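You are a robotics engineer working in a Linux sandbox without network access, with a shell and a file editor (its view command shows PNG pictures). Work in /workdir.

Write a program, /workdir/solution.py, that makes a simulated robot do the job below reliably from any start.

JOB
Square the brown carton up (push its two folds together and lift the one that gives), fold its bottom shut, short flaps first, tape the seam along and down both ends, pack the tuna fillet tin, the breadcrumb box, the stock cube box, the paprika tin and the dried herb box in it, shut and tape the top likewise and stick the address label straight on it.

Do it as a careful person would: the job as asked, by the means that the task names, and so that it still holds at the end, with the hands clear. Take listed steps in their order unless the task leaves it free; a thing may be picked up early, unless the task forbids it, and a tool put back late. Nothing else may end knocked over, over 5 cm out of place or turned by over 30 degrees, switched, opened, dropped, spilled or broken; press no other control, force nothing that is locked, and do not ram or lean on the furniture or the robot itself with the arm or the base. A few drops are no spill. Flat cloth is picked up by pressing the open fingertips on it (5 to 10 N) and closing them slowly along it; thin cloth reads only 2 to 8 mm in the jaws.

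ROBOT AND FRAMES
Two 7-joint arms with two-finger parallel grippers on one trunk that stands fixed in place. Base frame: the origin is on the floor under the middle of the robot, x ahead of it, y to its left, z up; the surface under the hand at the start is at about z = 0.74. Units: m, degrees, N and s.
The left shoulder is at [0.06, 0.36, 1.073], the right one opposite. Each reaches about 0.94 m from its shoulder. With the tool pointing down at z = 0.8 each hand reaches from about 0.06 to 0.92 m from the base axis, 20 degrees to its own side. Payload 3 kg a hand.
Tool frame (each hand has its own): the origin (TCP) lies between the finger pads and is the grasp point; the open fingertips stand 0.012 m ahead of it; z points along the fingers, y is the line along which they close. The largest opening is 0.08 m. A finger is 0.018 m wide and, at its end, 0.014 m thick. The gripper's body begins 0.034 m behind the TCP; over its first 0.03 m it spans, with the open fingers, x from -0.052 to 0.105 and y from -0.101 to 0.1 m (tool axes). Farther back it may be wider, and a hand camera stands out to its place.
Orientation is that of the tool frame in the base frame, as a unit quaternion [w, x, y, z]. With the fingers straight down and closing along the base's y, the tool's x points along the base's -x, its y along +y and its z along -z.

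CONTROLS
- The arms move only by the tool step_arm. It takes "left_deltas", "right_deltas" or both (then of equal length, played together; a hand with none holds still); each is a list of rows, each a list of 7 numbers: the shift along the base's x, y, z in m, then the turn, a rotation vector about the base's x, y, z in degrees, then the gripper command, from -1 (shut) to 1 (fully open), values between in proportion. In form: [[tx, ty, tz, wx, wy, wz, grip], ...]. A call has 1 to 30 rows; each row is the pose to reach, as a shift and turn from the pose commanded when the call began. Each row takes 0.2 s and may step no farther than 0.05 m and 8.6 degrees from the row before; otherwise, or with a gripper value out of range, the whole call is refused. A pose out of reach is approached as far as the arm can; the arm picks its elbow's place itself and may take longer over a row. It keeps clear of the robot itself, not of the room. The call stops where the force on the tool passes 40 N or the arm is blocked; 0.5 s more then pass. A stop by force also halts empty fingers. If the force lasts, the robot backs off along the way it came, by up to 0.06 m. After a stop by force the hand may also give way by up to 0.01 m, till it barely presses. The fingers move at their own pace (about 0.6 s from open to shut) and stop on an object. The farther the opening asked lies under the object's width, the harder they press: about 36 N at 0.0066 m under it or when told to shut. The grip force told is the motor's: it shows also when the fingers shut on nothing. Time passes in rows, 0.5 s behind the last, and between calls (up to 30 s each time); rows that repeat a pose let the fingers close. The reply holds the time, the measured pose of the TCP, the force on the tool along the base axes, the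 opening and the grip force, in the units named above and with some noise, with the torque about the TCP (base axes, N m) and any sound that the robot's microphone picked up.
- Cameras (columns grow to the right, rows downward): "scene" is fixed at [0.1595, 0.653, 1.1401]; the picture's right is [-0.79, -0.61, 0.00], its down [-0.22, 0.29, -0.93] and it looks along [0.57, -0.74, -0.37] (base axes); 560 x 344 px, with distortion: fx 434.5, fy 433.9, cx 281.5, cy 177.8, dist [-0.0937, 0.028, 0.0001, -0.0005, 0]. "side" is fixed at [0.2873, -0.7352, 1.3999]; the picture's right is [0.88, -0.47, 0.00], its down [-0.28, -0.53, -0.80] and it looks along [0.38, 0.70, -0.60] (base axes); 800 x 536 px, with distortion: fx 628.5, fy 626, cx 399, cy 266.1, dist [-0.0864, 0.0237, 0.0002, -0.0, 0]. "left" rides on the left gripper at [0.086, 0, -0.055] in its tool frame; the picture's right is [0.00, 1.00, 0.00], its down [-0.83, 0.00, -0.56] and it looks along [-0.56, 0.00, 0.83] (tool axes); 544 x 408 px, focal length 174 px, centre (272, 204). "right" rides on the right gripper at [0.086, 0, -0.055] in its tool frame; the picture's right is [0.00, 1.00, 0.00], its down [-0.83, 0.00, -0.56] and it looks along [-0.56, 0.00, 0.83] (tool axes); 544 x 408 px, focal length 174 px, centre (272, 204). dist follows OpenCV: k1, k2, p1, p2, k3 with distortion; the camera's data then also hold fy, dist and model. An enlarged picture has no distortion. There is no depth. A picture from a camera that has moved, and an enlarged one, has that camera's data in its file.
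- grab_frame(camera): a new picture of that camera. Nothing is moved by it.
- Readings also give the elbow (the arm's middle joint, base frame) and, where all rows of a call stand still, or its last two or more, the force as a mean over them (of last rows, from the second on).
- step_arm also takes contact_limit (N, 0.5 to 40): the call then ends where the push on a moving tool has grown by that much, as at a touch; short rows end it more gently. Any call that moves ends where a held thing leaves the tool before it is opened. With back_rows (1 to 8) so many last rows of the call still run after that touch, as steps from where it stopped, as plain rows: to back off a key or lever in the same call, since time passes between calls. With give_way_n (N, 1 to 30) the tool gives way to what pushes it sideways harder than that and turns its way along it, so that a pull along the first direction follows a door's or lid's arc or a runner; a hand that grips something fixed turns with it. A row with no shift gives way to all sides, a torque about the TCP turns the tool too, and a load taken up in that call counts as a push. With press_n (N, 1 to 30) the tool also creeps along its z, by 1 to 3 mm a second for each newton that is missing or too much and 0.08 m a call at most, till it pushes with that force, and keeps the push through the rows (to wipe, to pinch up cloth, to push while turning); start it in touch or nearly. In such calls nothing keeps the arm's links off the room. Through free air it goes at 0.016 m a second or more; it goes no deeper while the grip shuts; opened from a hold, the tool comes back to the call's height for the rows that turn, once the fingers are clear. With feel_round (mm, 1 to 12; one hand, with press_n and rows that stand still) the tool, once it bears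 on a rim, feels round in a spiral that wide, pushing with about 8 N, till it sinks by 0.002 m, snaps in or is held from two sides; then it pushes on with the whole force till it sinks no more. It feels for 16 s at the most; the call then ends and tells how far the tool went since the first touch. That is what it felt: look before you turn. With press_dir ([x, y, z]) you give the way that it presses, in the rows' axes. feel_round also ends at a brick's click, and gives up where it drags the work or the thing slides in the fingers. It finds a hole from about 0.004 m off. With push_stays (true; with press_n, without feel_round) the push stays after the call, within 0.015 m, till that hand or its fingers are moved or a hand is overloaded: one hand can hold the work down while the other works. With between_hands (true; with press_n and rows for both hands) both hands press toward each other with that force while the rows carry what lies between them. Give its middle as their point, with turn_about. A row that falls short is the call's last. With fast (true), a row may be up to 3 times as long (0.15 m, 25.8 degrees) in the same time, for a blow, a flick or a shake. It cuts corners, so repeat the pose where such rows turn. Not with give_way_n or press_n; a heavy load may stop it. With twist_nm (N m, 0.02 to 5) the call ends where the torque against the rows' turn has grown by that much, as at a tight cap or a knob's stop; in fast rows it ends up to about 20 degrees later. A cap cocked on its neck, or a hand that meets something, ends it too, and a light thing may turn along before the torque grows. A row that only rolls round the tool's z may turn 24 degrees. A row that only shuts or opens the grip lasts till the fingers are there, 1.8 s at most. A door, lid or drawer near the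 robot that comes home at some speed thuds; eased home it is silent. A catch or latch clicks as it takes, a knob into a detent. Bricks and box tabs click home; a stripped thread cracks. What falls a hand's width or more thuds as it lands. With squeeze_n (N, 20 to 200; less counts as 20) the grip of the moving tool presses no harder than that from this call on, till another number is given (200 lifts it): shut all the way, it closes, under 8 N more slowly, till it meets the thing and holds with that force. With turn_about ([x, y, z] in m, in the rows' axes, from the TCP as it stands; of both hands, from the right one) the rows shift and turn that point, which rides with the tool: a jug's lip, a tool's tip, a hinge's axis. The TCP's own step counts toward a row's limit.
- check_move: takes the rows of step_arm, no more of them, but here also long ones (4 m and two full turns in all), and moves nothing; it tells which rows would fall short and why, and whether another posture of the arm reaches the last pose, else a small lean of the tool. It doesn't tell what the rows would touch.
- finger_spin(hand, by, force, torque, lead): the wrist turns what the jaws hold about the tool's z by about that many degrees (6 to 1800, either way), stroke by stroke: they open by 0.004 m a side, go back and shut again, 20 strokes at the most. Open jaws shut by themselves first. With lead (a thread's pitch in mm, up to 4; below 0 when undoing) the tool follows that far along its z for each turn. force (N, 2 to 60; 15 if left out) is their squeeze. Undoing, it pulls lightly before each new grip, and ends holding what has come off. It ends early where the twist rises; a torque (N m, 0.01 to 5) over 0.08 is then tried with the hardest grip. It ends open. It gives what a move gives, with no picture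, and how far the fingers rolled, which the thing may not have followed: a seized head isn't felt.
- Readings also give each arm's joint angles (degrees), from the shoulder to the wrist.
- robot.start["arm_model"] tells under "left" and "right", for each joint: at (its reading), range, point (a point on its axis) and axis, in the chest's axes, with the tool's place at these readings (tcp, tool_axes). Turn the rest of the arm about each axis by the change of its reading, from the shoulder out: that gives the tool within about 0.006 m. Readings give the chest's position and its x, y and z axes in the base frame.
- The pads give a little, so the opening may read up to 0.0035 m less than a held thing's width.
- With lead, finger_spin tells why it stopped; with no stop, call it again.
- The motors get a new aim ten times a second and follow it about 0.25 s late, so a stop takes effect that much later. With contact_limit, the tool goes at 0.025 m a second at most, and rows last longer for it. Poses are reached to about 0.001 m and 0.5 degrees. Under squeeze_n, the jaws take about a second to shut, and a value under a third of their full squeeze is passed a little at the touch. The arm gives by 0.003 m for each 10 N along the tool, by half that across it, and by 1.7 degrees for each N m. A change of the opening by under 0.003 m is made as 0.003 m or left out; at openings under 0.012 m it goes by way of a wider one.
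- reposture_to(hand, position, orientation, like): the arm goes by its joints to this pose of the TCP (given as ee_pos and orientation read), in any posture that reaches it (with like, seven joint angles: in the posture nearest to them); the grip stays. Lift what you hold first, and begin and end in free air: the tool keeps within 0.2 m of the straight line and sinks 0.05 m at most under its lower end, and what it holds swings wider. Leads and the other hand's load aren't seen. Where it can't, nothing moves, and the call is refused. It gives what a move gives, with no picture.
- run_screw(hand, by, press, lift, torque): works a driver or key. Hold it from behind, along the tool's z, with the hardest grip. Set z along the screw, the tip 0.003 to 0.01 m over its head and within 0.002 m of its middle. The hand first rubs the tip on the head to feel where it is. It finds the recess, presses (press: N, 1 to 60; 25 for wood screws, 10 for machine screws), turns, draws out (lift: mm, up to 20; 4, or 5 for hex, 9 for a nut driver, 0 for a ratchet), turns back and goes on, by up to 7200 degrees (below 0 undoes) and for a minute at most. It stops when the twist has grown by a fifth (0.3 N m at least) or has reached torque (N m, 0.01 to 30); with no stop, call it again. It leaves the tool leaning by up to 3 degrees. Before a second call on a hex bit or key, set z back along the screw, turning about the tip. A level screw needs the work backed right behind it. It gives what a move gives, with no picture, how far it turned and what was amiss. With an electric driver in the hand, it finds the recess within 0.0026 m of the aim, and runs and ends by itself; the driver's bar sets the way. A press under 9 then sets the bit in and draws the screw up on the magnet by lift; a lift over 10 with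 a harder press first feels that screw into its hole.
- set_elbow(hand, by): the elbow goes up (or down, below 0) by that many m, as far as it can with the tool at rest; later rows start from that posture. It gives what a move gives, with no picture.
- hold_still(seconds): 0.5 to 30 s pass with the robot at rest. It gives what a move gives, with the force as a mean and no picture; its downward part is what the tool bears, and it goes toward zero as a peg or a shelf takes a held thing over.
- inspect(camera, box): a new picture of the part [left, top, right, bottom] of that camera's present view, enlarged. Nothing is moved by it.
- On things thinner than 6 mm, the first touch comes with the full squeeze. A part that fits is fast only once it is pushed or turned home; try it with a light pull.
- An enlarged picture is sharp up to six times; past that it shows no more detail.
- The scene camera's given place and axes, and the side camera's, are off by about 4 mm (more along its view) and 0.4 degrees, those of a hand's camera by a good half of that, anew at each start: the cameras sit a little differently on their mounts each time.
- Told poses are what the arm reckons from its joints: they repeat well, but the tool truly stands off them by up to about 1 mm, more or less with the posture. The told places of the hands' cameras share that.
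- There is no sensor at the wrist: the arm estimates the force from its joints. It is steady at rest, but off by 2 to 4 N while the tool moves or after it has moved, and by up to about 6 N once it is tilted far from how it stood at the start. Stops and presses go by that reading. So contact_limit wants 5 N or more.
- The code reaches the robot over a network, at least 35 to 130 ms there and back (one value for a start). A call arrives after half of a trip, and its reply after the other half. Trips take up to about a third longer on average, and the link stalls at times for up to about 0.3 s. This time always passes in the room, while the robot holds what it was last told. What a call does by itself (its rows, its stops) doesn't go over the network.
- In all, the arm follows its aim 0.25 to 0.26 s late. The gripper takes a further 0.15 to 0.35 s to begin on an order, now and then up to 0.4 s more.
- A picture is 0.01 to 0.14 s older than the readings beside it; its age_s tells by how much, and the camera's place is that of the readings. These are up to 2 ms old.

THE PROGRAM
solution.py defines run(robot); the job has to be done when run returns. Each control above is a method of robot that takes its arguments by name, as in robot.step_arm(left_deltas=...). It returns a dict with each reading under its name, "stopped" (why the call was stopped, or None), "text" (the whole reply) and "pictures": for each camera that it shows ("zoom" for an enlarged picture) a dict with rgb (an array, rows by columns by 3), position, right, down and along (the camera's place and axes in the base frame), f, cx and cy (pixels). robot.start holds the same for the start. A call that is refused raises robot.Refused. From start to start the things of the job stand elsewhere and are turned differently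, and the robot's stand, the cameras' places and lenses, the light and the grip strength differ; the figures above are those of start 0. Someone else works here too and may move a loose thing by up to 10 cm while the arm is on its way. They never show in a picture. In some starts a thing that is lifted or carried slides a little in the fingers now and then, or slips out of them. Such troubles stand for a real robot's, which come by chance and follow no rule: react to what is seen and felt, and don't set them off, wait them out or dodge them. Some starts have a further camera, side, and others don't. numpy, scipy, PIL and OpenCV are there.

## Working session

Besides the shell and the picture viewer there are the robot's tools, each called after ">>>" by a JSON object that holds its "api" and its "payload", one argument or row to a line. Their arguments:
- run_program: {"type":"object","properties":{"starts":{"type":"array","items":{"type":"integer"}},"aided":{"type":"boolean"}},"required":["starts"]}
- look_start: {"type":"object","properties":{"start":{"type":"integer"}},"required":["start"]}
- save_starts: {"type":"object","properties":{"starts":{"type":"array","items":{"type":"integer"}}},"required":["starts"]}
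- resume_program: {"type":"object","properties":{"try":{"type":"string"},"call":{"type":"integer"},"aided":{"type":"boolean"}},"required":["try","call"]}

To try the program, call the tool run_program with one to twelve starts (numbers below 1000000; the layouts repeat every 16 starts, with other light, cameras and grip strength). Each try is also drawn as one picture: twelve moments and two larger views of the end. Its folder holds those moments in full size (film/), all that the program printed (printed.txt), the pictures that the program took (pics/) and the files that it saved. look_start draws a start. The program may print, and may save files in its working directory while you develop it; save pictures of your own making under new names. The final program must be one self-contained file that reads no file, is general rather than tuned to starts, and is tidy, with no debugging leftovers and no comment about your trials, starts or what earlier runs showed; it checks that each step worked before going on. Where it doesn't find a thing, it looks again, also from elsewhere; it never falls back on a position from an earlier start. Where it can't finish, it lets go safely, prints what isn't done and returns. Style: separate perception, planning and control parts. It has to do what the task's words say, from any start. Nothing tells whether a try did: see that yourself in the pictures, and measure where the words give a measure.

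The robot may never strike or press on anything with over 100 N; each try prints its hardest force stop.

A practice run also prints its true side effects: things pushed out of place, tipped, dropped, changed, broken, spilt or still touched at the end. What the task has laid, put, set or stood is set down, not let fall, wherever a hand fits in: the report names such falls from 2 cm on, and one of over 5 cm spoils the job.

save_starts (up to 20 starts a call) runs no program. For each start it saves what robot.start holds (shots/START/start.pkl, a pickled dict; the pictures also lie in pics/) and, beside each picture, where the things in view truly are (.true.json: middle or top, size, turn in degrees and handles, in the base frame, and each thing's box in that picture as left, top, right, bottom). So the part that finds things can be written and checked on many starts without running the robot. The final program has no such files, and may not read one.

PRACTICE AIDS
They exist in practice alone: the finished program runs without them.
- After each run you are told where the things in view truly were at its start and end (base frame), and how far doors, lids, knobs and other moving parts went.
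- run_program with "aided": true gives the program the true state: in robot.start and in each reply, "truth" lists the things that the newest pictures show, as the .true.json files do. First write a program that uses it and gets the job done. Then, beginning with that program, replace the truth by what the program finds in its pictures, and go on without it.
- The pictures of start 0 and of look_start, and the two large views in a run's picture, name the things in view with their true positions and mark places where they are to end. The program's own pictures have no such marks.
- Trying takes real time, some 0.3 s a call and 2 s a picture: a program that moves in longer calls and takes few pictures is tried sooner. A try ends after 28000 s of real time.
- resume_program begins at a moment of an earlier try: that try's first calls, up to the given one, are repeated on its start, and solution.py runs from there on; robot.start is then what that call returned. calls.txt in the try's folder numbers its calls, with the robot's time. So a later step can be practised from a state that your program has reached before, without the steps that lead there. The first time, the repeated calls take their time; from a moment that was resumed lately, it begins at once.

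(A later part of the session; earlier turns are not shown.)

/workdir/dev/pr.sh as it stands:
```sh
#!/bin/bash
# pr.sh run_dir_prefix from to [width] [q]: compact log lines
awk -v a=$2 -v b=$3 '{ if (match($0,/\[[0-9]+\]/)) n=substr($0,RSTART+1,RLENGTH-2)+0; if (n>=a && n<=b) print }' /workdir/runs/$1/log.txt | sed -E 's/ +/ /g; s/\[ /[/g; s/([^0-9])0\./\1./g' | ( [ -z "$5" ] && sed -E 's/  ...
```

```bash
cd /workdir; wc -l src/*.py; cat src/e_job.py
```

```text
   226 src/a_geometry.py
   495 src/b_perception.py
   480 src/c_planning.py
   171 src/d_control.py
   638 src/e_job.py
  2010 total


# =============================================================================
# The job
# =============================================================================

class Job:
    """The steps of the job. Each begins with a look, so that it can be tried again."""

    def __init__(self, robot):
        self.arms = Arms(robot)
        self.eyes = Eyes(self.arms)
        self.mat = self.card = self.carton = self.views = self.label = self.clutter = None
        self.gun = self.gun_home = self.seat = self.hanging = None
        self.goods = dict.fromkeys(GOODS)       # those still to be packed, as last seen
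        self.taped = False                      # whether the upper flaps are

    def steps(self):
        return [("look the bench over", self.survey),
                ("square the carton up", self.square_up),
                ("stand the carton on end", self.stand_up),
                ("fold the bottom's short flaps", self.fold_short_flaps),
                ("shut and tape the bottom", self.seal),
                ("turn the carton over", self.turn_over),
                ("spread the top's long flaps", self.open_top),
                *((f"pack the {name}", partial(self.pack, name)) for name in GOODS),
                ("fold the top's short flaps", self.fold_short_flaps),
                ("shut and tape the top", self.seal),
                ("lay the label on the carton", self.lay_label),
                ("press the label down", self.press_label)]

    # ---- looking --------------------------------------------------------------------------------

    def survey(self):
        for y in (-0.3, -0.5, -0.15):
            self.arms.travel({"left": above("left", 0.6, y + 0.45), "right": above("right", 0.6, y)})
            views = [self.eyes.wide(hand) for hand in HANDS]
            self.mat = find_mat(views[1])
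            if self.mat is not None:
                break
        expect(self.mat is not None, "the mat is not to be seen")
        self.arms.travel({hand: beside(hand, work_spot(self.mat)) for hand in HANDS})
        views += [self.eyes.zoom(hand, mat_box(self.mat).corners(), 0.025) for hand in HANDS]
        self.eyes.mounts, self.mat = calibrate_mounts(views, HANDS * 2, self.mat)
        self.card, self.clutter = find_card(views[1], self.mat), Clutter(self.mat)
        self.look_for_gun()
        expect(self.look_at_goods("label"), "the label is not to be seen")

    def search(self, hand, places, reach, find):
        """Look at the bench round each place in turn, until the thing is found."""
        for x, y in places:
            self.arms.travel({hand: above(hand, min(x - 0.04, 0.68), y)})
            found = find(self.eyes.zoom(hand, Box(np.array([x, y, TABLE + 0.04]), 0, (*reach, 0.08)).corners()))
            if found is not None:
                return found
        return None

    def look_for_gun(self):
        places = [(0.7, self.mat[1] - offset) for offset in (0.33, 0.22, 0.42, 0.1)]
        gun = self.search("right", places, (0.42, 0.3), find_gun)
        expect(gun, "the tape gun is not to be seen")
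        self.gun = gun

    def look_at_goods(self, wanted):
        """Note where the goods, the label and the clutter are; gives the wanted thing, if it shows from anywhere."""
        def note(view):
            found = {name: find_good(view, name, name == wanted) for name in self.goods}
            self.goods.update({name: box for name, box in found.items() if box})
            found["label"] = find_label(view, LABEL_HEIGHT)
            self.label = found["label"] or self.label
            if self.label:
                carton = carton_boxes(self.carton) if self.carton and not self.carton.lying else []
                self.clutter.update(view, [*filter(None, self.goods.values()), *label_boxes(self.label), mat_box(self.mat), *carton])
            return found[wanted]

        places = [(x, self.mat[1] + offset) for x, offset in ((0.73, 0.35), (0.66, 0.28), (0.73, 0.48), (0.6, 0.45))]
        return self.search("left", places, (0.44, 0.44), note)

    def obstacles(self, but=None):
        goods = [box for name, box in self.goods.items() if name != but]
        return list(filter(None, [self.card, self.clutter, *gun_boxes(self.gun), *label_boxes(self.label), *goods]))

    def locate(self, guess, unsure=(), hands=HANDS, skew_spread=3, others=()):
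        """Find the carton, which has about this shape or one of the others, from beside it."""
        for margin, aside in ((0.06 if others else 0.008, 0), (0.1, 0), (0.1, -0.06)):
            self.arms.move_both({hand: beside(hand, guess.centre + X * aside) for hand in hands})
            self.views = [self.eyes.zoom(hand, carton_strokes(guess)[:, 0], margin) for hand in hands]
            carton, support = max((find_carton(self.views, shape, self.mat, unsure, skew_spread) for shape in (guess, *others)),
                                  key=lambda found: found[1])
            if support > 0.55 and np.linalg.norm(carton.centre - guess.centre) < margin + 0.03:
                break
        if "left" in hands:
            self.arms.shift("left", Y * 0.1)
        expect(support > 0.55, "the carton is not to be seen as it should be")
        self.carton = carton
        return carton

    def locate_flat(self):
        for x, margin in ((0.62, 0.045), (0.56, 0.12), (0.68, 0.12)):
            self.arms.travel({"right": above("right", x, self.mat[1])})
            views = [self.eyes.zoom("right", mat_box(self.mat).corners(), margin)]
            guess = place_carton(views, Carton(*self.mat[:2], -90, FLAT_SKEW, lying=True), self.mat, 60)
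            self.carton, support = fit_carton(views, guess, 0.1, 0.1)
            if support > 0.5:
                return self.carton
        raise Stalled("the flat carton is not to be seen")

    # ---- squaring up ----------------------------------------------------------------------------

    def square_up(self):
        if self.carton and self.carton.skew > 62:
            return
        goal = plan_squaring(self.mat, self.obstacles())
        merit = partial(squaring_merit, mat=self.mat, obstacles=self.obstacles())
        for slides in range(6):
            flat = self.locate_flat()
            near = np.linalg.norm(flat.centre - goal.centre) < 0.015 and abs(flat.yaw - goal.yaw) < 2.5 + 0.5 * slides
            if near and merit(flat) > merit(goal) - 0.003 * (1 + slides):
                break
            self.slide_flat(flat, goal)
        else:
            raise Stalled("the flat carton does not slide into place")
        arms, path = self.arms, Squaring(flat)
        apart = path.both(FLAT_SKEW, -0.013)
        arms.travel({hand: shifted(pose, Z * 0.012) for hand, pose in apart.items()})
        arms.move_both(apart, path.both(FLAT_SKEW, 0.016), step=0.004, rest=2)
        arms.move_both(*(path.both(angle, 0.016) for angle in (4, 6, 8, 10, 13, 16, 20)), step=0.003)
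        expect(-arms.force("left") @ flat.along > 12, "the fold does not rise")
        arms.move_both(*(path.both(angle, np.interp(angle, (66, 72), (0.004, 0.002)), np.interp(angle, (66, 84), (0, 0.005)))
                         for angle in range(24, 85, 6)), step=0.01, rest=1)
        arms.shift("left", Z * 0.003 - flat.along * 0.012, Z * 0.1 - flat.along * 0.05)
        arms.travel({"left": beside("left", flat.centre + Y * 0.1)})
        # Card springs back, so the folds are bent well past square.
        arms.move("right", *(path.right(angle, 0, np.interp(angle, (100, 125), (0.005, 0.007)))
                             for angle in (*range(90, 130, 6), 134)), step=0.015, rest=1)
        arms.move("right", *(path.right(angle, 0, np.interp(angle, (100, 125), (-0.003, 0.005)))
                             for angle in range(128, 73, -6)), step=0.015, rest=1)
        arms.shift("right", flat.along * 0.03 + Z * 0.05, flat.along * 0.03 + Z * 0.15)
        expect(self.locate(path.result(76), skew_spread=8).skew > 62, "the carton does not stay open")

    def slide_flat(self, flat, goal):
        arms = self.arms
        arms.travel({"right": Pose(at_height(flat.centre, MAT + 0.028), down(flat.yaw + 90), OPEN)})
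        arms.move("right", Pose(), press_n=6, rest=8)
        arms.move("right", *sliding(flat, goal, self.mat, arms.aim["right"].point[2]), press_n=6, step=0.01, turn=2)
        arms.shift("right", Z * 0.1)

    def stand_up(self):
        """Take the carton by a flap and stand it on the work spot."""
        arms, carton = self.arms, self.carton
        goal = Carton(*work_spot(self.mat)[:2], 6, carton.skew, on_flaps=True)
        if np.linalg.norm(carton.centre - goal.centre) < 0.025 and abs(carton.yaw - goal.yaw) < 10:
            return
        grasp = pinch(carton, upper_hinge(carton), 60) if carton.lying else standing(carton)
        back = -grasp.frame[:, 2]
        under = np.cross(grasp.frame[:, 2], carton.along) * carton.lying
        arms.travel({"left": beside("left", goal.centre + Y * 0.15),
                     "right": shifted(grasp, back * 0.08 + Z * 0.06)._replace(opening=OPEN)})
        arms.move("right", shifted(grasp, under * 0.015 + back * 0.05), shifted(grasp, under * 0.015))
        arms.move("right", shifted(grasp, under * 0.01)._replace(opening=0.03), grasp._replace(opening=SHUT), step=0.003, rest=3)
        try:
            expect(arms.pose("right").opening > 0.0015, "the fingers miss the flap")
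            arms.move("right", *(standing_up(carton) if carton.lying else [shifted(grasp, Z * 0.04)]))
            arms.move("right", shifted(standing(goal), Z * 0.025), rest=1)
            arms.move("right", shifted(standing(goal), -Z * 0.008), step=0.004, contact_limit=8)
        finally:
            arms.grip("right", 0.04)
        arms.shift("right", Z * 0.07)
        arms.park("right")
        self.locate(goal)

    # ---- flaps ----------------------------------------------------------------------------------

    def spread_long_flaps(self, angle):
        """Bend both long flaps outward, so that a hand has room between them."""
        def fingers(angle, radius, gap=0.0):
            return {hand: spreading(self.carton, hand, angle, radius, gap) for hand in HANDS}

        inside = fingers(0, 0.058, 0.012)
        self.arms.move_both({hand: shifted(pose, Z * 0.055) for hand, pose in inside.items()}, inside)
        self.arms.move_both(*(fingers(bend, np.interp(bend, (60, 70), (0.058, 0.05))) for bend in (*range(0, angle, 10), angle)),
                            step=0.008, rest=1)
        sprung = 0.55 * (angle - 8)
        self.arms.move_both(*(fingers(bend, 0.055) for bend in np.arange(angle - 10, sprung - 20, -10)), step=0.015)
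        self.arms.move_both({hand: shifted(self.arms.aim[hand], Z * 0.08 + Y * SIDE[hand] * 0.02) for hand in HANDS})
        self.locate(self.carton.with_folds(left=-sprung, right=-sprung), HANDS)

    def open_top(self):
        self.spread_long_flaps(165)
        expect(max(self.carton.fold(hand) for hand in HANDS) < -70, "the long flaps do not stay spread")

    def fold_short_flaps(self):
        self.locate(self.carton, WALLS)
        if max(self.carton.fold(hand) for hand in HANDS) > -25:
            self.spread_long_flaps(80)
        for name in ("near", "far"):
            carton, start = self.carton, self.carton.fold(name)
            if start > 48:
                continue
            tips = [folding_short(carton, name, angle)
                    for angle in (start, *(a for a in (5, 10, 15, 22, *range(30, 101, 10)) if a > start + 2))]
            self.arms.move("right", shifted(tips[0], Z * 0.04), shifted(tips[0], Z * 0.008), rest=2)
            self.arms.move("right", *tips, step=0.006)
            self.arms.move("right", *(folding_short(carton, name, angle) for angle in (110, 120, 125)),
                           step=0.005, rest=1, contact_limit=18)
            self.arms.move("right", *(folding_short(carton, name, angle) for angle in range(110, 49, -10)), step=0.012)
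            self.arms.shift("right", Z * 0.09)
            self.locate(replace(carton.with_folds(**{name: 62}), skew=max(carton.skew, 86)), [name])
            expect(self.carton.fold(name) > 48, f"the {name} flap does not stay folded")

    def fold_long_flap(self, hand, offset=0.0):
        carton, start = self.carton, self.carton.fold(hand)
        outward = carton.wall(hand)[1]
        behind = folding_long(carton, hand, start - 21, offset)
        self.arms.move(hand, shifted(behind, Z * 0.12 + outward * 0.06), shifted(behind, outward * 0.05), behind)
        self.arms.move(hand, *(folding_long(carton, hand, angle, offset) for angle in np.arange(90, start - 15, -10)[::-1]),
                       step=0.009, rest=1)

    def shut_long_flaps(self):
        """Fold the long flaps over the short ones; the left hand ends holding both down at the near end."""
        arms, carton = self.arms, self.carton
        if carton.fold("right") < 0:
            hold = holding_short(carton)
            arms.move("right", shifted(hold, Z * 0.1), shifted(hold, Z * 0.045))
            arms.move("right", hold, step=0.008, rest=1)
            self.fold_long_flap("left")
            arms.shift("right", Z * 0.12, Z * 0.12 - carton.across * 0.15)
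        else:
            self.fold_long_flap("left")
        self.fold_long_flap("right", 0.05)
        arms.move("right", folding_long(carton, "right", 96, 0.05), step=0.004)
        arms.move("left", on_lid(carton, -0.04, 0.027, 0.002), on_lid(carton, -0.06, 0.02, 0.002, 20),
                  on_lid(carton, -0.07, 0, 0.002, 45), step=0.01, turn=4)
        arms.move("left", on_lid(carton, -0.07, 0, -0.006, 45), step=0.004, rest=1)
        arms.shift("right", Z * 0.05 - carton.across * 0.05, Z * 0.1 - carton.across * 0.16)

    # ---- taping ---------------------------------------------------------------------------------

    def seal(self):
        self.return_gun()
        if min(self.carton.fold(hand) for hand in HANDS) < 65 or not self.looks_taped():
            self.shut_long_flaps()
            for _ in range(3):
                if self.use_gun():
                    break
                self.arms.hold_down("left", 12)
            self.arms.shift("left", (Z + Y) * 0.05, Z * 0.12 + Y * 0.12)
            self.return_gun()
            expect(self.looks_taped(), "the tape does not cover the seam and both ends")
        self.taped = True

    def use_gun(self):
        """Tape the flaps that the left hand holds down; tells whether the gun got to the end."""
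        self.locate(replace(self.carton, flaps=(90,) * 4), hands=["right"])
        self.take_gun()
        try:
            self.lay_tape()
            return True
        except Stalled as trouble:
            print(f"Trying again: {trouble}.")
            return False
        finally:
            self.put_gun_down()

    def looks_taped(self):
        carton = self.locate(replace(self.carton, flaps=(90,) * 4))
< truncated lines 273-355 >
...f skim(self, poses):
        """Take the gun through these poses, as it sits in the fingers now."""
        seat = self.look_at_seat() or Seat(0, 0, 0)
        self.arms.move("right", *(seated(pose, seat) for pose in poses), step=GENTLE)

    def roll(self, *places, step=0.005):
        """Take the roller through these places; tells whether tape came off the roll."""
        self.arms.move("right", *(seated(rolling(self.carton, *place), self.seat) for place in places), step=step, turn=4)
        expect("thud" not in self.arms.heard, "the tape gun has slipped")
        return "rip" in self.arms.heard

    def start_strip(self, place, inward, depth):
        """Ease the roller against the card until it lays tape or bears down firmly; gives the place to roll on from."""
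        for travelled in np.arange(0, depth, 0.002):
            if self.roll(np.add(place, np.multiply(inward, travelled))):
                return np.add(place, np.multiply(inward, travelled + 0.001))
            if (self.arms.force("right") - self.hanging)[2] > 10:
                return np.add(place, np.multiply(inward, travelled - 0.001))
        raise Stalled("the tape does not take")

    def roll_along_top(self, place, until, lean):
        """Roll toward the robot, bearing down more wherever the roll falls silent."""
        silent, count = 0.0, int((place[0] - until) / 0.012) + 1
        stride = np.array([until - place[0], 0, lean - place[2]]) / count
        for _ in range(count):
            place = place + stride
            silent = 0.0 if self.roll(place, step=0.007) else silent - stride[0]
            if silent > 0.03:
                place, silent = self.start_strip(place, (0, -1, 0), 0.008), 0.0
        return place

    def lay_tape(self):
        """Up the far wall, along the seam, down the near wall, and cut."""
        arms, carton = self.arms, self.carton
        arms.move("right", *gun_swing(carton), step=GENTLE)
        self.check_seat()
        arms.move("right", *(seated(pose, self.seat) for pose in round_corner(carton)), step=0.01)
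        self.check_seat()
        self.roll((END + 0.022, -0.04, 5), step=GENTLE)
        along, _, _ = self.start_strip((END + 0.014, -0.04, 5), (-1, 0, 0), 0.022)
        self.roll((along, -0.04, 5), (along, -0.027, 5))
        if not self.roll((along, -0.009, 5)):
            along, _, _ = self.start_strip((along - 0.001, -0.009, 5), (-1, 0, 0), 0.008)
        self.roll((along, -0.007, 5), (along + 0.009, -0.002, 5))
        self.check_seat()
        self.roll((along + 0.006, 0.013, 10), (END, 0.017, 15), (END - 0.012, 0.017, 25))
        place = self.start_strip((END - 0.012, 0.015, 25), (0, -1, 0), 0.022)
        place = self.roll_along_top(place, 0.02, 25)
        side = on_lid(carton, 0.02, 0.055, 0.004)
        arms.shift("left", Z * 0.02, Z * 0.05 + carton.across * 0.1)
        arms.move("left", shifted(side, Z * 0.03 + carton.across * 0.06), side)
        arms.hold_down("left", 14)
        place = self.roll_along_top(place, -0.04, 50)
        _, height, _ = self.roll_along_top(place, 0.004 - END, 50)
        self.roll((0.004 - END, height + 0.009, 50), (-END - 0.02, height + 0.009, 50),
                  (-END - 0.029, 0.004, 50), (-END - 0.029, -0.018, 50))
        along, _, _ = self.start_strip((-END - 0.021, -0.018, 50), (1, 0, 0), 0.024)
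        if not self.roll((along, -0.012, 50), (along, -0.043, 50)):
            along, _, _ = self.start_strip((along + 0.001, -0.043, 50), (1, 0, 0), 0.008)
        for lean in range(46, 25, -4):
            self.roll((along, -0.043, lean))
            if "snap" in arms.heard:
                break
        self.roll((along - 0.035, -0.043, lean), step=0.01)

    # ---- turning over ---------------------------------------------------------------------------

    def turn_over(self):
        carton, spot = self.carton, work_spot(self.mat)
        if not carton.on_flaps:
            return
        on_end = spot + X * 0.01 + Z * (END - BOARD / 2)
        self.turn_quarter(carton.centre - carton.along * 0.03, carton.yaw, -50, on_end + Z * 0.03)
        upright = Carton(*spot[:2], 0, 180 - carton.skew)
        self.turn_quarter(on_end + [-0.024, 0, 0.04], 0, -80, upright.centre + [0.04, 0, 0.0255])
        self.carton, self.taped = upright, False
        self.locate(upright, WALLS)

    def turn_quarter(self, start, yaw, roll, goal):
        """Clamp the long walls at one point, tip the carton away from the robot, and set that point down at the goal."""
        def raised(poses, height):
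            return {hand: shifted(pose, Z * height) for hand, pose in poses.items()}

        arms, squeeze, lift = self.arms, -0.004, MAT + 0.195
        arms.move_both(raised(clamping(start, yaw, roll, 0.045), 0.08), clamping(start, yaw, roll, 0.016))
        arms.move_both(clamping(start, yaw, roll, squeeze), step=0.005, rest=1)
        expect((arms.force("left") - arms.force("right"))[1] > 6, "the hands do not meet the carton")
        arms.move_both(*(clamping(at_height(start + (goal - start) * share, lift), yaw * (1 - share), roll + 90 * share, squeeze)
                         for share in np.linspace(0, 1, 7)), clamping(goal + Z * 0.01, 0, roll + 90, squeeze), step=0.02, turn=5)
        arms.move_both(clamping(goal, 0, roll + 90, squeeze), clamping(goal, 0, roll + 90, 0.012), step=0.004)
        arms.move_both(raised(clamping(goal, 0, roll + 90, 0.047), 0.08))

    # ---- packing --------------------------------------------------------------------------------

    def pack(self, name):
        spot, tried = work_spot(self.mat), []
        for _ in range(10):
            kind, plan = self.approach(name, tried)
            if plan and kind == "drag":
                self.drag(plan)
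            elif plan:
                self.transfer(plan, kind == "pack")
                if kind == "pack" and self.shows_inside(name, plan.hand):
                    break
            elif self.shows_inside(name, "right"):
                break
            else:
                self.shove(spot[1] - 0.1 if self.carton.y > spot[1] - 0.05 else spot[1])
                tried.clear()
        else:
            raise Stalled("it does not get into the carton")
        if abs(self.carton.y - spot[1]) > 0.03:
            self.shove(spot[1])
        del self.goods[name]
        for hand in () if self.goods else HANDS:
            self.arms.park(hand)

    def approach(self, name, tried):
        """Hover over a thing with a move for it that has not been tried; gives its kind and poses, if there is one."""
        look_round = True
        for _ in range(6):
            if look_round:
                self.arms.park("right")
                if not self.look_at_goods(name):
                    break
            box = self.goods[name]
            kind, plan = plan_packing(name, box, self.carton, self.obstacles(but=name) + carton_boxes(self.carton), tried)
            if plan is None:
                break
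            try:
                seen = self.look_closely(name, plan)
            except Stalled:
                seen = None
            shift = np.linalg.norm(seen.centre - box.centre) if seen else 1.0
            if shift < 0.006 and seen.size == box.size:
                tried.append(plan)
                seen = replace(seen, yaw=box.yaw + wrap(seen.yaw - box.yaw, 180))
                return kind, plan._replace(grasp=carried(plan.grasp, box, seen))
            if seen is None:
                tried.append(plan)
            self.goods[name], look_round = seen or box, shift > 0.025
        return None, None

    def look_closely(self, name, plan):
        box = self.goods[name]
        self.arms.park(OTHER[plan.hand])
        self.arms.travel({plan.hand: within_reach(plan.hand, shifted(plan.grasp, -plan.grasp.frame[:, 2] * 0.11))}, CARRY + 0.06)
        return find_good(self.eyes.zoom(plan.hand, replace(box, size=tuple(np.add(box.size, (0.05, 0.05, 0)))).corners()), name, True)

    def shows_inside(self, name, hand):
        self.arms.park(OTHER[hand])
        frame = self.arms.aim[hand].frame if self.arms.aim[hand].frame[2, 2] < -0.99 else down()
        self.arms.travel({hand: within_reach(hand, peering(self.carton, frame))}, CARRY + 0.04)
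        return lies_in(self.eyes.zoom(hand, self.carton.panels()[::3, 0], 0.04), self.carton, name)

    def shove(self, y):
        """Slide the open carton aside, to get at what lies under its flap, or back."""
        arms, path = self.arms, shoving(self.carton, y)
        arms.park("left")
        arms.travel({"right": shifted(path[0], Z * 0.045)})
        expect(not arms.move("right", path[0], step=0.004, contact_limit=10), "the hand does not fit between the flaps")
        arms.move("right", *path[1:], step=0.008)
        arms.shift("right", Z * 0.12)
        self.locate(replace(self.carton, y=y, yaw=0))

    def drag(self, plan):
        arms, (_, hand, press, release) = self.arms, plan
        back = -press.frame[:, 2]
        try:
            arms.move(hand, shifted(press, back * 0.05))
            expect(not arms.move(hand, shifted(press, back * 0.02), shifted(press, Z * 0.005), step=0.004, contact_limit=10),
                   "the hand lands on something")
            arms.move(hand, Pose(), press_n=5, press_dir=[0, 0, -1], rest=6)
            arms.move(hand, Pose(at_height(release.point, arms.aim[hand].point[2])), press_n=5, press_dir=[0, 0, -1], step=0.008)
        except Stalled as trouble:
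            print(f"Trying again: {trouble}.")
        arms.back_off(hand)

    def transfer(self, plan, inside):
        """Pick a thing up and set it down, or back where it was if the way is barred."""
        arms, (_, hand, grasp, release) = self.arms, plan
        try:
            self.pick(hand, grasp)
            self.put(hand, release, inside)
        except Stalled as trouble:
            print(f"Trying again: {trouble}.")
            if arms.aim[hand].opening == SHUT and arms.pose(hand).opening > 0.018:
                self.put(hand, grasp, False)
                self.locate(self.carton, WALLS)
            arms.back_off(hand)

    def pick(self, hand, grasp):
        arms, back = self.arms, -grasp.frame[:, 2]
        arms.move(hand, shifted(grasp, back * 0.05))
        expect(not arms.move(hand, grasp, step=0.004, contact_limit=10), "the fingers land on something")
        expect(arms.grip(hand, SHUT) > 0.018, "the fingers shut on nothing")
        arms.move(hand, Pose(grasp.point + Z * 0.01), Pose(grasp.point + Z * 0.01 + back * 0.07), step=GENTLE)

    def put(self, hand, release, inside):
        arms = self.arms
        over = Pose(at_height(release.point, max(CARRY, release.point[2] + 0.03)), release.frame)
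        arms.travel({hand: shifted(over, self.carton.across * 0.16) if inside else over}, CARRY)
        arms.move(hand, over, Pose(at_height(over.point, 0.88) if inside else release.point + Z * 0.015))
        arms.move(hand, Pose(release.point), step=0.005, contact_limit=10)
        expect(not inside or arms.pose(hand).point[2] < self.carton.lid[2], "the hand does not fit between the flaps")
        arms.grip(hand, release.opening - 0.004)
        arms.move(hand, Pose(release.point - release.frame[:, 2] * 0.11))

    # ---- label ----------------------------------------------------------------------------------

    def lay_label(self):
        if self.label is None and self.label_on_lid():
            return
        arms, carton = self.arms, self.carton
        arms.park("right")
        expect(self.look_at_goods("label"), "the label is not to be seen")
        grasp, ahead, path = label_grasp(self.label), heading(self.label.yaw), laying_label(carton)
        arms.travel({"left": shifted(grasp, Z * 0.06 - ahead * 0.08)})
        arms.move("left", shifted(grasp, -ahead * 0.04))
        arms.move("left", grasp, step=0.008, rest=1)
        arms.grip("left", SHUT)
        self.label = None
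        arms.shift("left", Z * 0.01 - ahead * 0.02, Z * 0.04 - ahead * 0.05, Z * 0.1 - ahead * 0.1, step=0.006)
        arms.travel({"left": shifted(path[0], Z * 0.04 - carton.along * 0.018)}, carton.lid[2] + 0.15)
        arms.move("left", *path, step=0.005)
        arms.grip("left", 0.012)
        arms.shift("left", -carton.along * 0.03, step=0.003)
        arms.shift("left", Z * 0.05 - carton.along * 0.06, step=0.01)
        expect(self.label_on_lid(), "the label does not lie on the carton")

    def label_on_lid(self):
        self.arms.park("left")
        for back in (0, 0.05):
            self.arms.travel({"right": above("right", self.carton.x - back, self.carton.y)})
            label = find_label(self.eyes.zoom("right", carton_strokes(self.carton)[:, 0]), self.carton.lid[2])
            if label:
                return label
        return None

    def press_label(self):
        """Dab the label down along its length; a wipe would drag the carton."""
        arms, carton = self.arms, self.carton
        for along in (0.04, 0, -0.04):
            dab = Pose(label_place(carton) + carton.along * along + Z * TIP, down(carton.yaw), 0.03)
            arms.travel({"right": shifted(dab, Z * 0.01)}, carton.lid[2] + 0.03)
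            arms.move("right", shifted(dab, -Z * 0.003), step=0.004, rest=1)
        label = self.label_on_lid()
        expect(label and abs(label.yaw - carton.yaw) < 6, "the label does not lie straight on the carton")

    # ---- when a step stalls ---------------------------------------------------------------------

    def attempt(self, title, step):
        """Try a step up to three times; tells whether it was done."""
        for tries in range(3):
            try:
                if tries:
                    self.take_stock()
                step()
                return True
            except Stalled as trouble:
                print(f"Could not {title}: {trouble}.")
                self.let_go()
        return False

    def let_go(self):
        for move, hand in product((self.arms.back_off, self.arms.park), HANDS):
            with suppress(Stalled):
                move(hand)

    def take_stock(self):
        """See how the carton was left."""
        known = self.carton
        if known and known.lying:
            upended = [Carton(*work_spot(self.mat)[:2], yaw, 75, on_flaps=True) for yaw in (-75, 0)]
            self.locate(known, skew_spread=8, others=[*upended, *(replace(known, skew=skew) for skew in range(15, 80, 15))])
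        elif known and self.taped:
            self.locate(known, others=[Carton(*work_spot(self.mat)[:2], 0)] if known.on_flaps else [])
        elif known:
            self.locate(known, WALLS, others=[replace(known, flaps=(62, 30, 62, 30))])


def run(robot):
    job = Job(robot)
    steps = job.steps()
    for index, (title, step) in enumerate(steps):
        if not job.attempt(title, step):
            print("Not done: " + "; ".join(title for title, _ in steps[index:]) + ".")
            return
    job.let_go()
    print("The carton is packed, taped and labelled.")
```

```bash
cd /workdir; sed -n 268,360p src/e_job.py
```

```text
        for name in ("near", "far") if taped else ():
            self.arms.travel({"right": over_end(carton, name)}, carton.lid[2] + 0.15)
            wall = Box(carton.wall(name)[0] + Z * 0.02, carton.yaw, (0.03, WIDTH, DEPTH))
            taped &= end_is_taped(self.eyes.zoom("right", wall.corners()), carton, name)
        self.arms.park("right")
        return taped

    def return_gun(self):
        """If the gun has been moved, see that it lies where it was taken from."""
        for _ in range(3) if self.gun_home else ():
            self.look_for_gun()
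            if np.linalg.norm(self.gun.hub - self.gun_home.hub) < 0.025 and abs(self.gun.yaw - self.gun_home.yaw) < 12:
                self.gun_home = None
                break
            self.take_gun()
            self.put_gun_down()
        expect(self.gun_home is None, "the tape gun is not back in its place")

    def take_gun(self):
        arms = self.arms
        self.look_for_gun()
        for _ in range(6):
            seen, grasp = self.gun, gun_grasp(self.gun)
            arms.travel({"right": shifted(grasp, Z * 0.15 - heading(seen.yaw) * 0.01)})
            gun = find_gun(self.eyes.zoom("right", Box(seen.hub - heading(seen.yaw) * 0.05, seen.yaw, (0.24, 0.2, 0)).corners()))
            if gun is None or np.linalg.norm(gun.hub - seen.hub) > 0.01:
                self.look_for_gun()
                continue
            self.gun, grasp = gun, gun_grasp(gun)
            arms.move("right", shifted(grasp, Z * 0.045))
            if not arms.move("right", grasp, step=0.004, contact_limit=10) and 0.016 < arms.grip("right", SHUT) < 0.027:
                self.gun_home = self.gun_home or gun
                with suppress(Stalled):
                    arms.shift("right", *(Z * height for height in (0.004, 0.012, SKIM)), step=GENTLE, rest=1)
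                if self.holds_gun():
                    return
            arms.grip("right", grasp.opening)
        raise Stalled("the tape gun cannot be grasped")

    def holds_gun(self):
        return self.arms.pose("right").opening > 0.016

    def look_at_seat(self):
        self.seat = find_seat(self.eyes.wide("right"), self.arms.pose("right"))
        return self.seat

    def gun_sits_well(self):
        return self.look_at_seat() is not None and self.seat.slide < 0.025

    def check_seat(self):
        expect(self.gun_sits_well(), "the tape gun has slipped")
        self.hanging = self.arms.force("right")

    def put_gun_down(self):
        """Lay the gun where it was taken from, or take the hand away if it has fallen."""
        arms, rest, swing = self.arms, gun_grasp(self.gun_home), gun_swing(self.carton)
        for _ in range(3):
            with suppress(Stalled):
                if arms.aim["right"].frame[2, 2] > -0.1:
                    self.withdraw_gun(swing[-1])
                upright = arms.aim["right"].frame[2, 2] + 0.01
                if self.holds_gun():
                    self.skim([pose for pose in swing[::-1] if pose.frame[2, 2] < upright])
                    self.skim([shifted(rest, Z * SKIM)._replace(opening=SHUT)])
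                break
        if self.holds_gun():
            arms.move("right", Pose(at_height(arms.aim["right"].point, rest.point[2] - 0.003)), step=0.004, contact_limit=12)
        arms.grip("right", rest.opening)
        arms.travel({"right": Pose(at_height(arms.aim["right"].point, CRUISE), rest.frame)})

    def withdraw_gun(self, side):
        """Take the hanging gun off the carton, and across to the side without lowering it."""
        arms, carton = self.arms, self.carton
        along = (arms.aim["right"].point - carton.centre) @ carton.along
        if along > END and self.holds_gun():
            self.skim(round_corner(carton)[:1])
        else:
            off = shifted(arms.aim["right"], carton.along * 0.012 * np.sign(along) + Z * 0.012)
            aside = shifted(off, carton.across * min((side.point - off.point) @ carton.across, 0))
            arms.move("right", within_reach("right", off), within_reach("right", aside), step=GENTLE)

    def skim(self, poses):
        """Take the gun through these poses, as it sits in the fingers now."""
        seat = self.look_at_seat() or Seat(0, 0, 0)
        self.arms.move("right", *(seated(pose, seat) for pose in poses), step=GENTLE)

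    def roll(self, *places, step=0.005):
        """Take the roller through these places; tells whether tape came off the roll."""
        self.arms.move("right", *(seated(rolling(self.carton, *place), self.seat) for place in places), step=step, turn=4)
        expect("thud" not in self.arms.heard, "the tape gun has slipped")
        return "rip" in self.arms.heard

    def start_strip(self, place, inward, depth):
```

```bash
cd /workdir; cat src/d_control.py; ls runs/086_start115 runs/086_start115/pics | head -120
```

```text
# =============================================================================
# Control
# =============================================================================

BRISK, GENTLE = 0.04, 0.02                          # metres a row, through free air
EASY_POSTURE = [0, 18, -25, 98, 8, 67, -58]         # joint angles of a parked arm


class Stalled(Exception):
    """A step did not go as it should."""


def expect(condition, complaint):
    if not condition:
        raise Stalled(complaint)


class Arms:
    """Takes the hands through poses and keeps their latest readings."""

    def __init__(self, robot):
        self.robot, self.reading, self.heard = robot, robot.start, ""
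        self.aim = {hand: self.pose(hand) for hand in HANDS}
        self.adrift = set()         # hands whose commanded pose is only roughly known

    def pose(self, hand):
        frame = Rotation.from_quat(np.roll(self.reading[f"{hand}_orientation"], -1)).as_matrix()
        return Pose(np.array(self.reading[f"{hand}_ee_pos"]), frame, self.reading[f"{hand}_opening"])

    def force(self, hand):
        return np.array(self.reading[f"{hand}_wrist_force"])

    def move(self, hand, *poses, **options):
        return self.move_both(*({hand: pose} for pose in poses), **options)

    def shift(self, hand, *shifts, **options):
        return self.move(hand, *(shifted(self.aim[hand], shift) for shift in shifts), **options)

    def grip(self, hand, opening):
        self.move(hand, Pose(opening=opening), rest=4, step=0.01)
        return self.pose(hand).opening

    def hold_down(self, hand, force):
        """Keep a hand pressing on what lies under it."""
        self.move(hand, Pose(), press_n=force, press_dir=[0, 0, -1], push_stays=True, rest=8)

    def move_both(self, *stages, step=BRISK, turn=7.5, rest=0, **options):
        """Go through stages of poses by hand; tells whether a touch that was asked for ended the move."""
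        rows = self.rows(stages, step, turn)
        rows += rows[-1:] * rest
        self.heard = ""
        while rows:
            count = next((i for i, row in enumerate(rows[:30]) for hand, pose in row.items()
                          if np.linalg.norm(turn_between(self.aim[hand].frame, pose.frame)) > 160), 30)
            if self.play(rows[:count], options):
                return True
            rows = rows[count:]
        if step >= BRISK and not options:
            for hand in self.adrift & set(stages[0]):
                self.take_measured(hand)
                self.adrift.remove(hand)
        return False

    def rows(self, stages, step, turn):
        now, rows = {hand: self.aim[hand] for hand in stages[0]}, []
        for stage in stages:
            goal = {hand: Pose(*(old if new is None else new for old, new in zip(now[hand], stage[hand]))) for hand in now}
            spans = {hand: np.array([np.r_[pose.point, attitude(hand, pose.frame)] for pose in (now[hand], goal[hand])])
                     for hand in now}
            count = int(max(max(np.linalg.norm(change[:3]) / step, (np.linalg.norm(change[3:6]) + abs(change[6])) / turn)
                            for change in (end - start for start, end in spans.values())) + 0.999) or 1
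            for index in range(1, count + 1):
                between = {hand: start + (end - start) * index / count for hand, (start, end) in spans.items()}
                rows.append({hand: Pose(values[:3], frame_of(values[3:]), goal[hand].opening)
                             for hand, values in between.items()})
            now = goal
        return rows

    def play(self, rows, options):
        deltas = {f"{hand}_deltas": [[*map(float, row[hand].point - self.aim[hand].point),
                                      *map(float, turn_between(self.aim[hand].frame, row[hand].frame)),
                                      float(np.clip(2 * row[hand].opening / OPEN - 1, -1, 1))] for row in rows]
                  for hand in rows[0]}
        taken = self.order("step_arm", **deltas, **options)
        text, stopped = self.reading["text"], self.reading["stopped"]
        self.heard += "".join(line for line in text.splitlines() if line.startswith("heard"))
        self.aim.update(rows[-1])
        doubtful = not taken or "out of reach" in text
        short = doubtful and any(np.linalg.norm(self.pose(hand).point - self.aim[hand].point) > 0.004 for hand in rows[0])
        hands = [hand for hand in HANDS if hand in rows[0] or f"({hand} hand)" in (stopped or "")]
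        if stopped or short or "press_n" in options:
            for hand in hands:
                self.take_measured(hand)
        if stopped or doubtful or "press_n" in options:
            self.adrift.update(hands)
        expect(not short, "a pose was not reached")
        expect(not stopped or "contact_limit" in options and "left the tool" not in stopped, stopped)
        return bool(stopped)

    def order(self, control, **arguments):
        """Call a control and keep its readings; tells whether it took the call."""
        try:
            self.reading = getattr(self.robot, control)(**arguments)
            return True
        except self.robot.Refused:
            self.reading = self.robot.hold_still(seconds=0.5)
            return False

    def park(self, hand):
        """Take a hand out of the way, and its arm back to an easy posture if the shoulder has swung round."""
        if np.linalg.norm(self.aim[hand].point - parked(hand).point) > 0.005:
            self.travel({hand: parked(hand)})
        if np.abs(np.subtract(self.reading[f"{hand}_joint angles"], EASY_POSTURE)).max() > 35:
            point, frame, _ = self.aim[hand]
            self.order("reposture_to", hand=hand, position=point.tolist(), like=EASY_POSTURE,
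                       orientation=np.roll(Rotation.from_matrix(frame).as_quat(), 1).tolist())
            self.take_measured(hand)

    def back_off(self, hand):
        """Draw a hand back from whatever it touches."""
        back = -self.aim[hand].frame[:, 2]
        if self.aim[hand].point[2] < CRUISE - 0.03:
            self.move(hand, *(within_reach(hand, shifted(self.aim[hand], shift))
                              for shift in (back * 0.01 + Z * 0.005, back * 0.07 + Z * 0.03)), step=GENTLE)

    def take_measured(self, hand):
        self.aim[hand] = self.pose(hand)._replace(opening=self.aim[hand].opening)

    def travel(self, goals, height=CRUISE):
        """Up to a height that clears what stands about, across, and down to these poses by hand."""
        def raised(hand, pose):
            return within_reach(hand, pose._replace(point=at_height(pose.point, max(pose.point[2], height))))

        self.move_both({hand: raised(hand, self.aim[hand]) for hand in goals},
                       {hand: raised(hand, goal) for hand, goal in goals.items()}, goals)


class Eyes:
    """Takes pictures with the cameras on the hands."""
    FINGER_ROW = 0.6        # share of the picture's height that lies above the fingers

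    def __init__(self, arms):
        self.arms = arms
        self.mounts = {hand: np.zeros(6) for hand in HANDS}
        self.gains, self.first = {}, {}

    def wide(self, hand):
        picture = self.arms.robot.grab_frame(camera=hand)["pictures"][hand]
        if hand not in self.gains:
            self.gains[hand] = white_balance(picture)
        view = View(picture, self.gains[hand], self.mounts[hand])
        self.first.setdefault(hand, (view, self.arms.pose(hand)))
        return view

    def zoom(self, hand, points, margin=0.0):
        """An enlarged picture that takes in these points and a margin round them."""
        if hand not in self.first:
            self.wide(hand)
        (view, then), now = self.first[hand], self.arms.pose(hand)
        points = (points[:, None] + CORNERS * [margin, margin, 0]).reshape(-1, 3)
        pixels = view.pixels(then.point + (points - now.point) @ now.frame @ then.frame.T)
        full = np.array(view.shape[::-1])
        low, high = np.clip([pixels.min(axis=0) - 6, pixels.max(axis=0) + 6], 0, full)
        size = full * np.clip(np.max((high - low) / full), 1 / 5, 1)
        corner = (low + high - size) / 2
        corner[1] = min(corner[1], max(high[1], self.FINGER_ROW * full[1]) - size[1])
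        corner = np.clip(corner, 0, full - size)
        box = [int(round(value)) for value in (*corner, *(corner + size))]
        return View(self.arms.robot.inspect(camera=hand, box=box)["pictures"]["zoom"], self.gains[hand], self.mounts[hand])
runs/086_start115:
calls.txt
data.pkl
film
film.png
log.txt
pics
printed.txt
solution.py
state0.pkl
state1.pkl
state10.pkl
state11.pkl
state12.pkl
state13.pkl
state14.pkl
state15.pkl
state2.pkl
state3.pkl
state4.pkl
state5.pkl
state6.pkl
state7.pkl
state8.pkl
state9.pkl

runs/086_start115/pics:
000_left.json
000_left.png
000_right.json
000_right.png
000_scene.json
000_scene.png
000_side.json
000_side.png
002_left.json
002_left.png
003_right.json
003_right.png
006_zoom.json
006_zoom.png
007_zoom.json
007_zoom.png
009_zoom.json
009_zoom.png
012_zoom.json
012_zoom.png
014_zoom.json
014_zoom.png
022_zoom.json
022_zoom.png
040_zoom.json
040_zoom.png
041_zoom.json
041_zoom.png
058_zoom.json
058_zoom.png
059_zoom.json
059_zoom.png
063_zoom.json
063_zoom.png
064_zoom.json
064_zoom.png
072_zoom.json
072_zoom.png
073_zoom.json
073_zoom.png
085_zoom.json
085_zoom.png
086_zoom.json
086_zoom.png
097_zoom.json
097_zoom.png
098_zoom.json
098_zoom.png
117_zoom.json
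117_zoom.png
120_zoom.json
120_zoom.png
122_zoom.json
122_zoom.png
130_zoom.json
130_zoom.png
138_right.json
138_right.png
140_right.json
140_right.png
152_right.json
152_right.png
195_right.json
195_right.png
199_right.json
199_right.png
206_zoom.json
206_zoom.png
209_zoom.json
209_zoom.png
210_zoom.json
210_zoom.png
213_zoom.json
213_zoom.png
216_zoom.json
216_zoom.png
235_zoom.json
235_zoom.png
236_zoom.json
236_zoom.png
245_zoom.json
245_zoom.png
246_zoom.json
246_zoom.png
251_zoom.json
251_zoom.png
254_zoom.json
254_zoom.png
266_zoom.json
266_zoom.png
269_zoom.json
269_zoom.png
271_zoom.json
```

View /workdir/runs/086_start115/film.png

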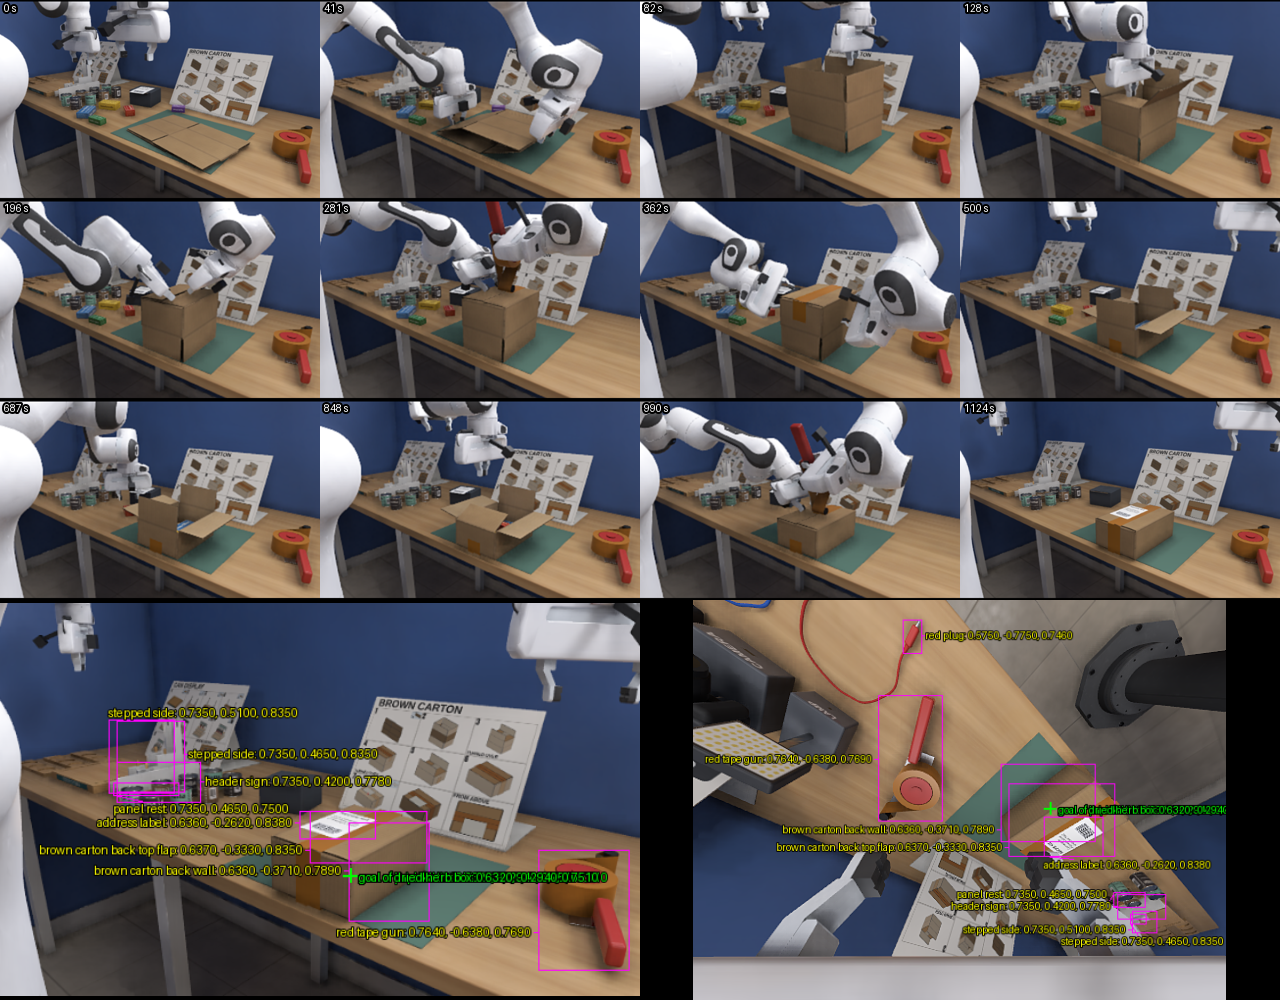

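```bash
cd /workdir; dev/pr.sh 086_start122 98 135 200; dev/pr.sh 086_start122 312 345 200
```

```text
 [98] locate R p[.634 -.478 1.11 ] F[-1 -2 0] o80 g0 
 LOCATE [99] seen (.6317,-.3105) yaw -2.2 skew 91.0 flaps [90 90 90 90] s.90 | true None
 [100] search R p[.66 -.609 1.05 ] F[-1 -1 0] o80 g0 
 find_gun [101] Gun(hub=array([.8 , -.615, .79 ]), yaw=np.float64(2.7606542933902722))
 [102] take_gun R p[.719 -.644 .922] F[0 0 1] o50 g0 
 find_gun [103] Gun(hub=array([.802, -.615, .79 ]), yaw=np.float64(2.895533085136371))
 [104] take_gun R p[.729 -.643 .816] F[-2 -1 -2] o50 g0 
 [105] take_gun R p[.73 -.643 .771] F[-1 0 0] o50 g0 
 [106] take_gun R p[.729 -.643 .772] F[-2 -1 1] o22 g32 
 [107] take_gun R p[.73 -.643 .796] F[0 0 -4] o22 g32 
 [108] lay_tape R p[.684 -.601 .8 ] F[-2 -1 0] o0 g25 stopped in row 5 (right hand): the held thing left the tool; the commanded pose is now the
Trying again: stopped in row 5 (right hand): the held thing left the tool; the commanded pose is now the measured one.
 [109] put_gun_down R p[.684 -.603 .799] F[-1 -1 0] o50 g0 
 [110] put_gun_down R p[.684 -.603 1.049] F[-2 0 0] o50 g0 
 [111] seal L p[.564 -.306 .924] F[2 1 12] o60 g0 
 [112] locate R p[.632 -.48 1.11 ] F[-1 -2 0] o80 g0 
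 LOCATE [113] seen (.6316,-.3111) yaw -2.4 skew 90.8 flaps [90 90 90 90] s.93 | true None
 [114] search R p[.66 -.609 1.05 ] F[-1 0 0] o80 g0 
 find_gun [115] Gun(hub=array([.76, -.59, .79]), yaw=np.float64(-8.274641820061152))
 [116] take_gun R p[.674 -.603 .921] F[0 -2 -1] o50 g0 
 find_gun [117] Gun(hub=array([.761, -.591, .79 ]), yaw=np.float64(-7.895205523998861))
 [118] take_gun R p[.686 -.605 .817] F[-2 0 1] o50 g0 
 [119] take_gun R p[.686 -.605 .771] F[0 0 0] o50 g0 
 [120] take_gun R p[.686 -.605 .771] F[1 -1 0] o22 g32 
 [121] take_gun R p[.686 -.605 .795] F[0 -1 -4] o22 g32 
 [122] lay_tape R p[.611 -.501 .955] F[-3 -1 -2] o22 g32 
 [123] lay_tape R p[.622 -.474 .956] F[-3 0 -2] o22 g32 
 find_seat [124] [-.138 -.002 . ]
 [125] lay_tape R p[.796 -.318 1.048] F[-3 -1 -2] o22 g32 
 find_seat [126] [-.301 -.003 . ]
 [127] roll R p[.788 -.317 1.048] F[-2 1 -2] o22 g32 
 [128] roll R p[.78 -.317 1.048] F[-2 0 -2] o22 g32 
 [129] roll R p[.778 -.317 1.048] F[-2 0 -3] o22 g32 
 [130] roll R p[.776 -.317 1.049] F[-3 0 -3] o22 g32 
 [131] roll R p[.774 -.317 1.048] F[-3 0 -4] o22 g32 
 [132] roll R p[.772 -.316 1.049] F[-1 0 -3] o22 g32 
 [133] roll R p[.771 -.317 1.048] F[1 1 -3] o22 g32 
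 [134] roll R p[.77 -.316 1.048] F[1 0 -3] o22 g32 heard: rip 
 [135] roll R p[.768 -.316 1.061] F[3 0 -4] o22 g32 heard: rip 
 [312] look_closely L p[.722 .001 .869] F[0 0 -1] o74 g0 
 [314] pick L p[.741 -.001 .811] F[1 1 0] o74 g0 
 [315] pick L p[.756 -.003 .763] F[0 0 -1] o74 g0 
 [316] pick L p[.756 -.003 .763] F[0 0 -1] o58 g32 
 [317] pick L p[.734 . .84 ] F[1 0 -2] o58 g32 
 [318] put L p[.639 -.018 .899] F[1 -1 0] o29 g0 heard: thud stopped in row 25 (left hand): the held thing left the tool; the commanded pose is now the
Trying again: stopped in row 25 (left hand): the held thing left the tool; the commanded pose is now the measured one.
 [319] put L p[.756 -.003 .9 ] F[1 0 -1] o0 g25 
 [320] put L p[.756 -.004 .781] F[1 1 0] o0 g25 
 [321] put L p[.756 -.004 .764] F[1 1 0] o0 g25 
 [322] put L p[.756 -.004 .764] F[1 1 0] o70 g0 
 [323] put L p[.722 .001 .869] F[0 0 -1] o70 g0 
 [324] locate L p[.638 -.123 1.11 ] F[1 0 0] o80 g0 R p[.638 -.463 1.109] F[-1 -2 0] o79 g0 
 [327] locate L p[.638 -.022 1.11 ] F[2 0 -1] o80 g0 
 LOCATE [327] seen (.6385,-.2925) yaw -.4 skew 89.5 flaps [0 -84 0 -85] s.85 | true None
 [328] approach R p[.64 -.62 1.08] F[0 0 -1] o79 g0 
 [329] search L p[.68 .07 1.05] F[0 1 0] o80 g0 
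 [331] look_closely L p[.677 -.05 .876] F[1 0 0] o50 g0 
 [333] pick L p[.674 -.054 .815] F[0 0 -1] o50 g0 
 [334] pick L p[.675 -.054 .765] F[0 0 0] o50 g0 
 [335] pick L p[.674 -.054 .765] F[0 0 0] o25 g32 
 [336] pick L p[.674 -.053 .846] F[1 0 -1] o25 g32 
 [337] put L p[.584 -.011 .9 ] F[2 0 0] o0 g24 heard: thud stopped in row 11 (left hand): the held thing left the tool; the commanded pose is now the
Trying again: stopped in row 11 (left hand): the held thing left the tool; the commanded pose is now the measured one.
 [338] transfer L p[.583 -.01 1.001] F[0 0 0] o0 g24 
 [339] search L p[.671 .063 1.05 ] F[1 0 -1] o79 g0 
 [340] search L p[.68 .07 1.049] F[0 -1 0] o79 g0 
 [342] look_closely L p[.64 .621 1.08 ] F[1 0 -1] o79 g0 
 [343] look_closely R p[.597 -.056 .874] F[0 -2 1] o74 g0 
 [345] pick R p[.597 -.056 .814] F[0 -2 0] o74 g0 
```

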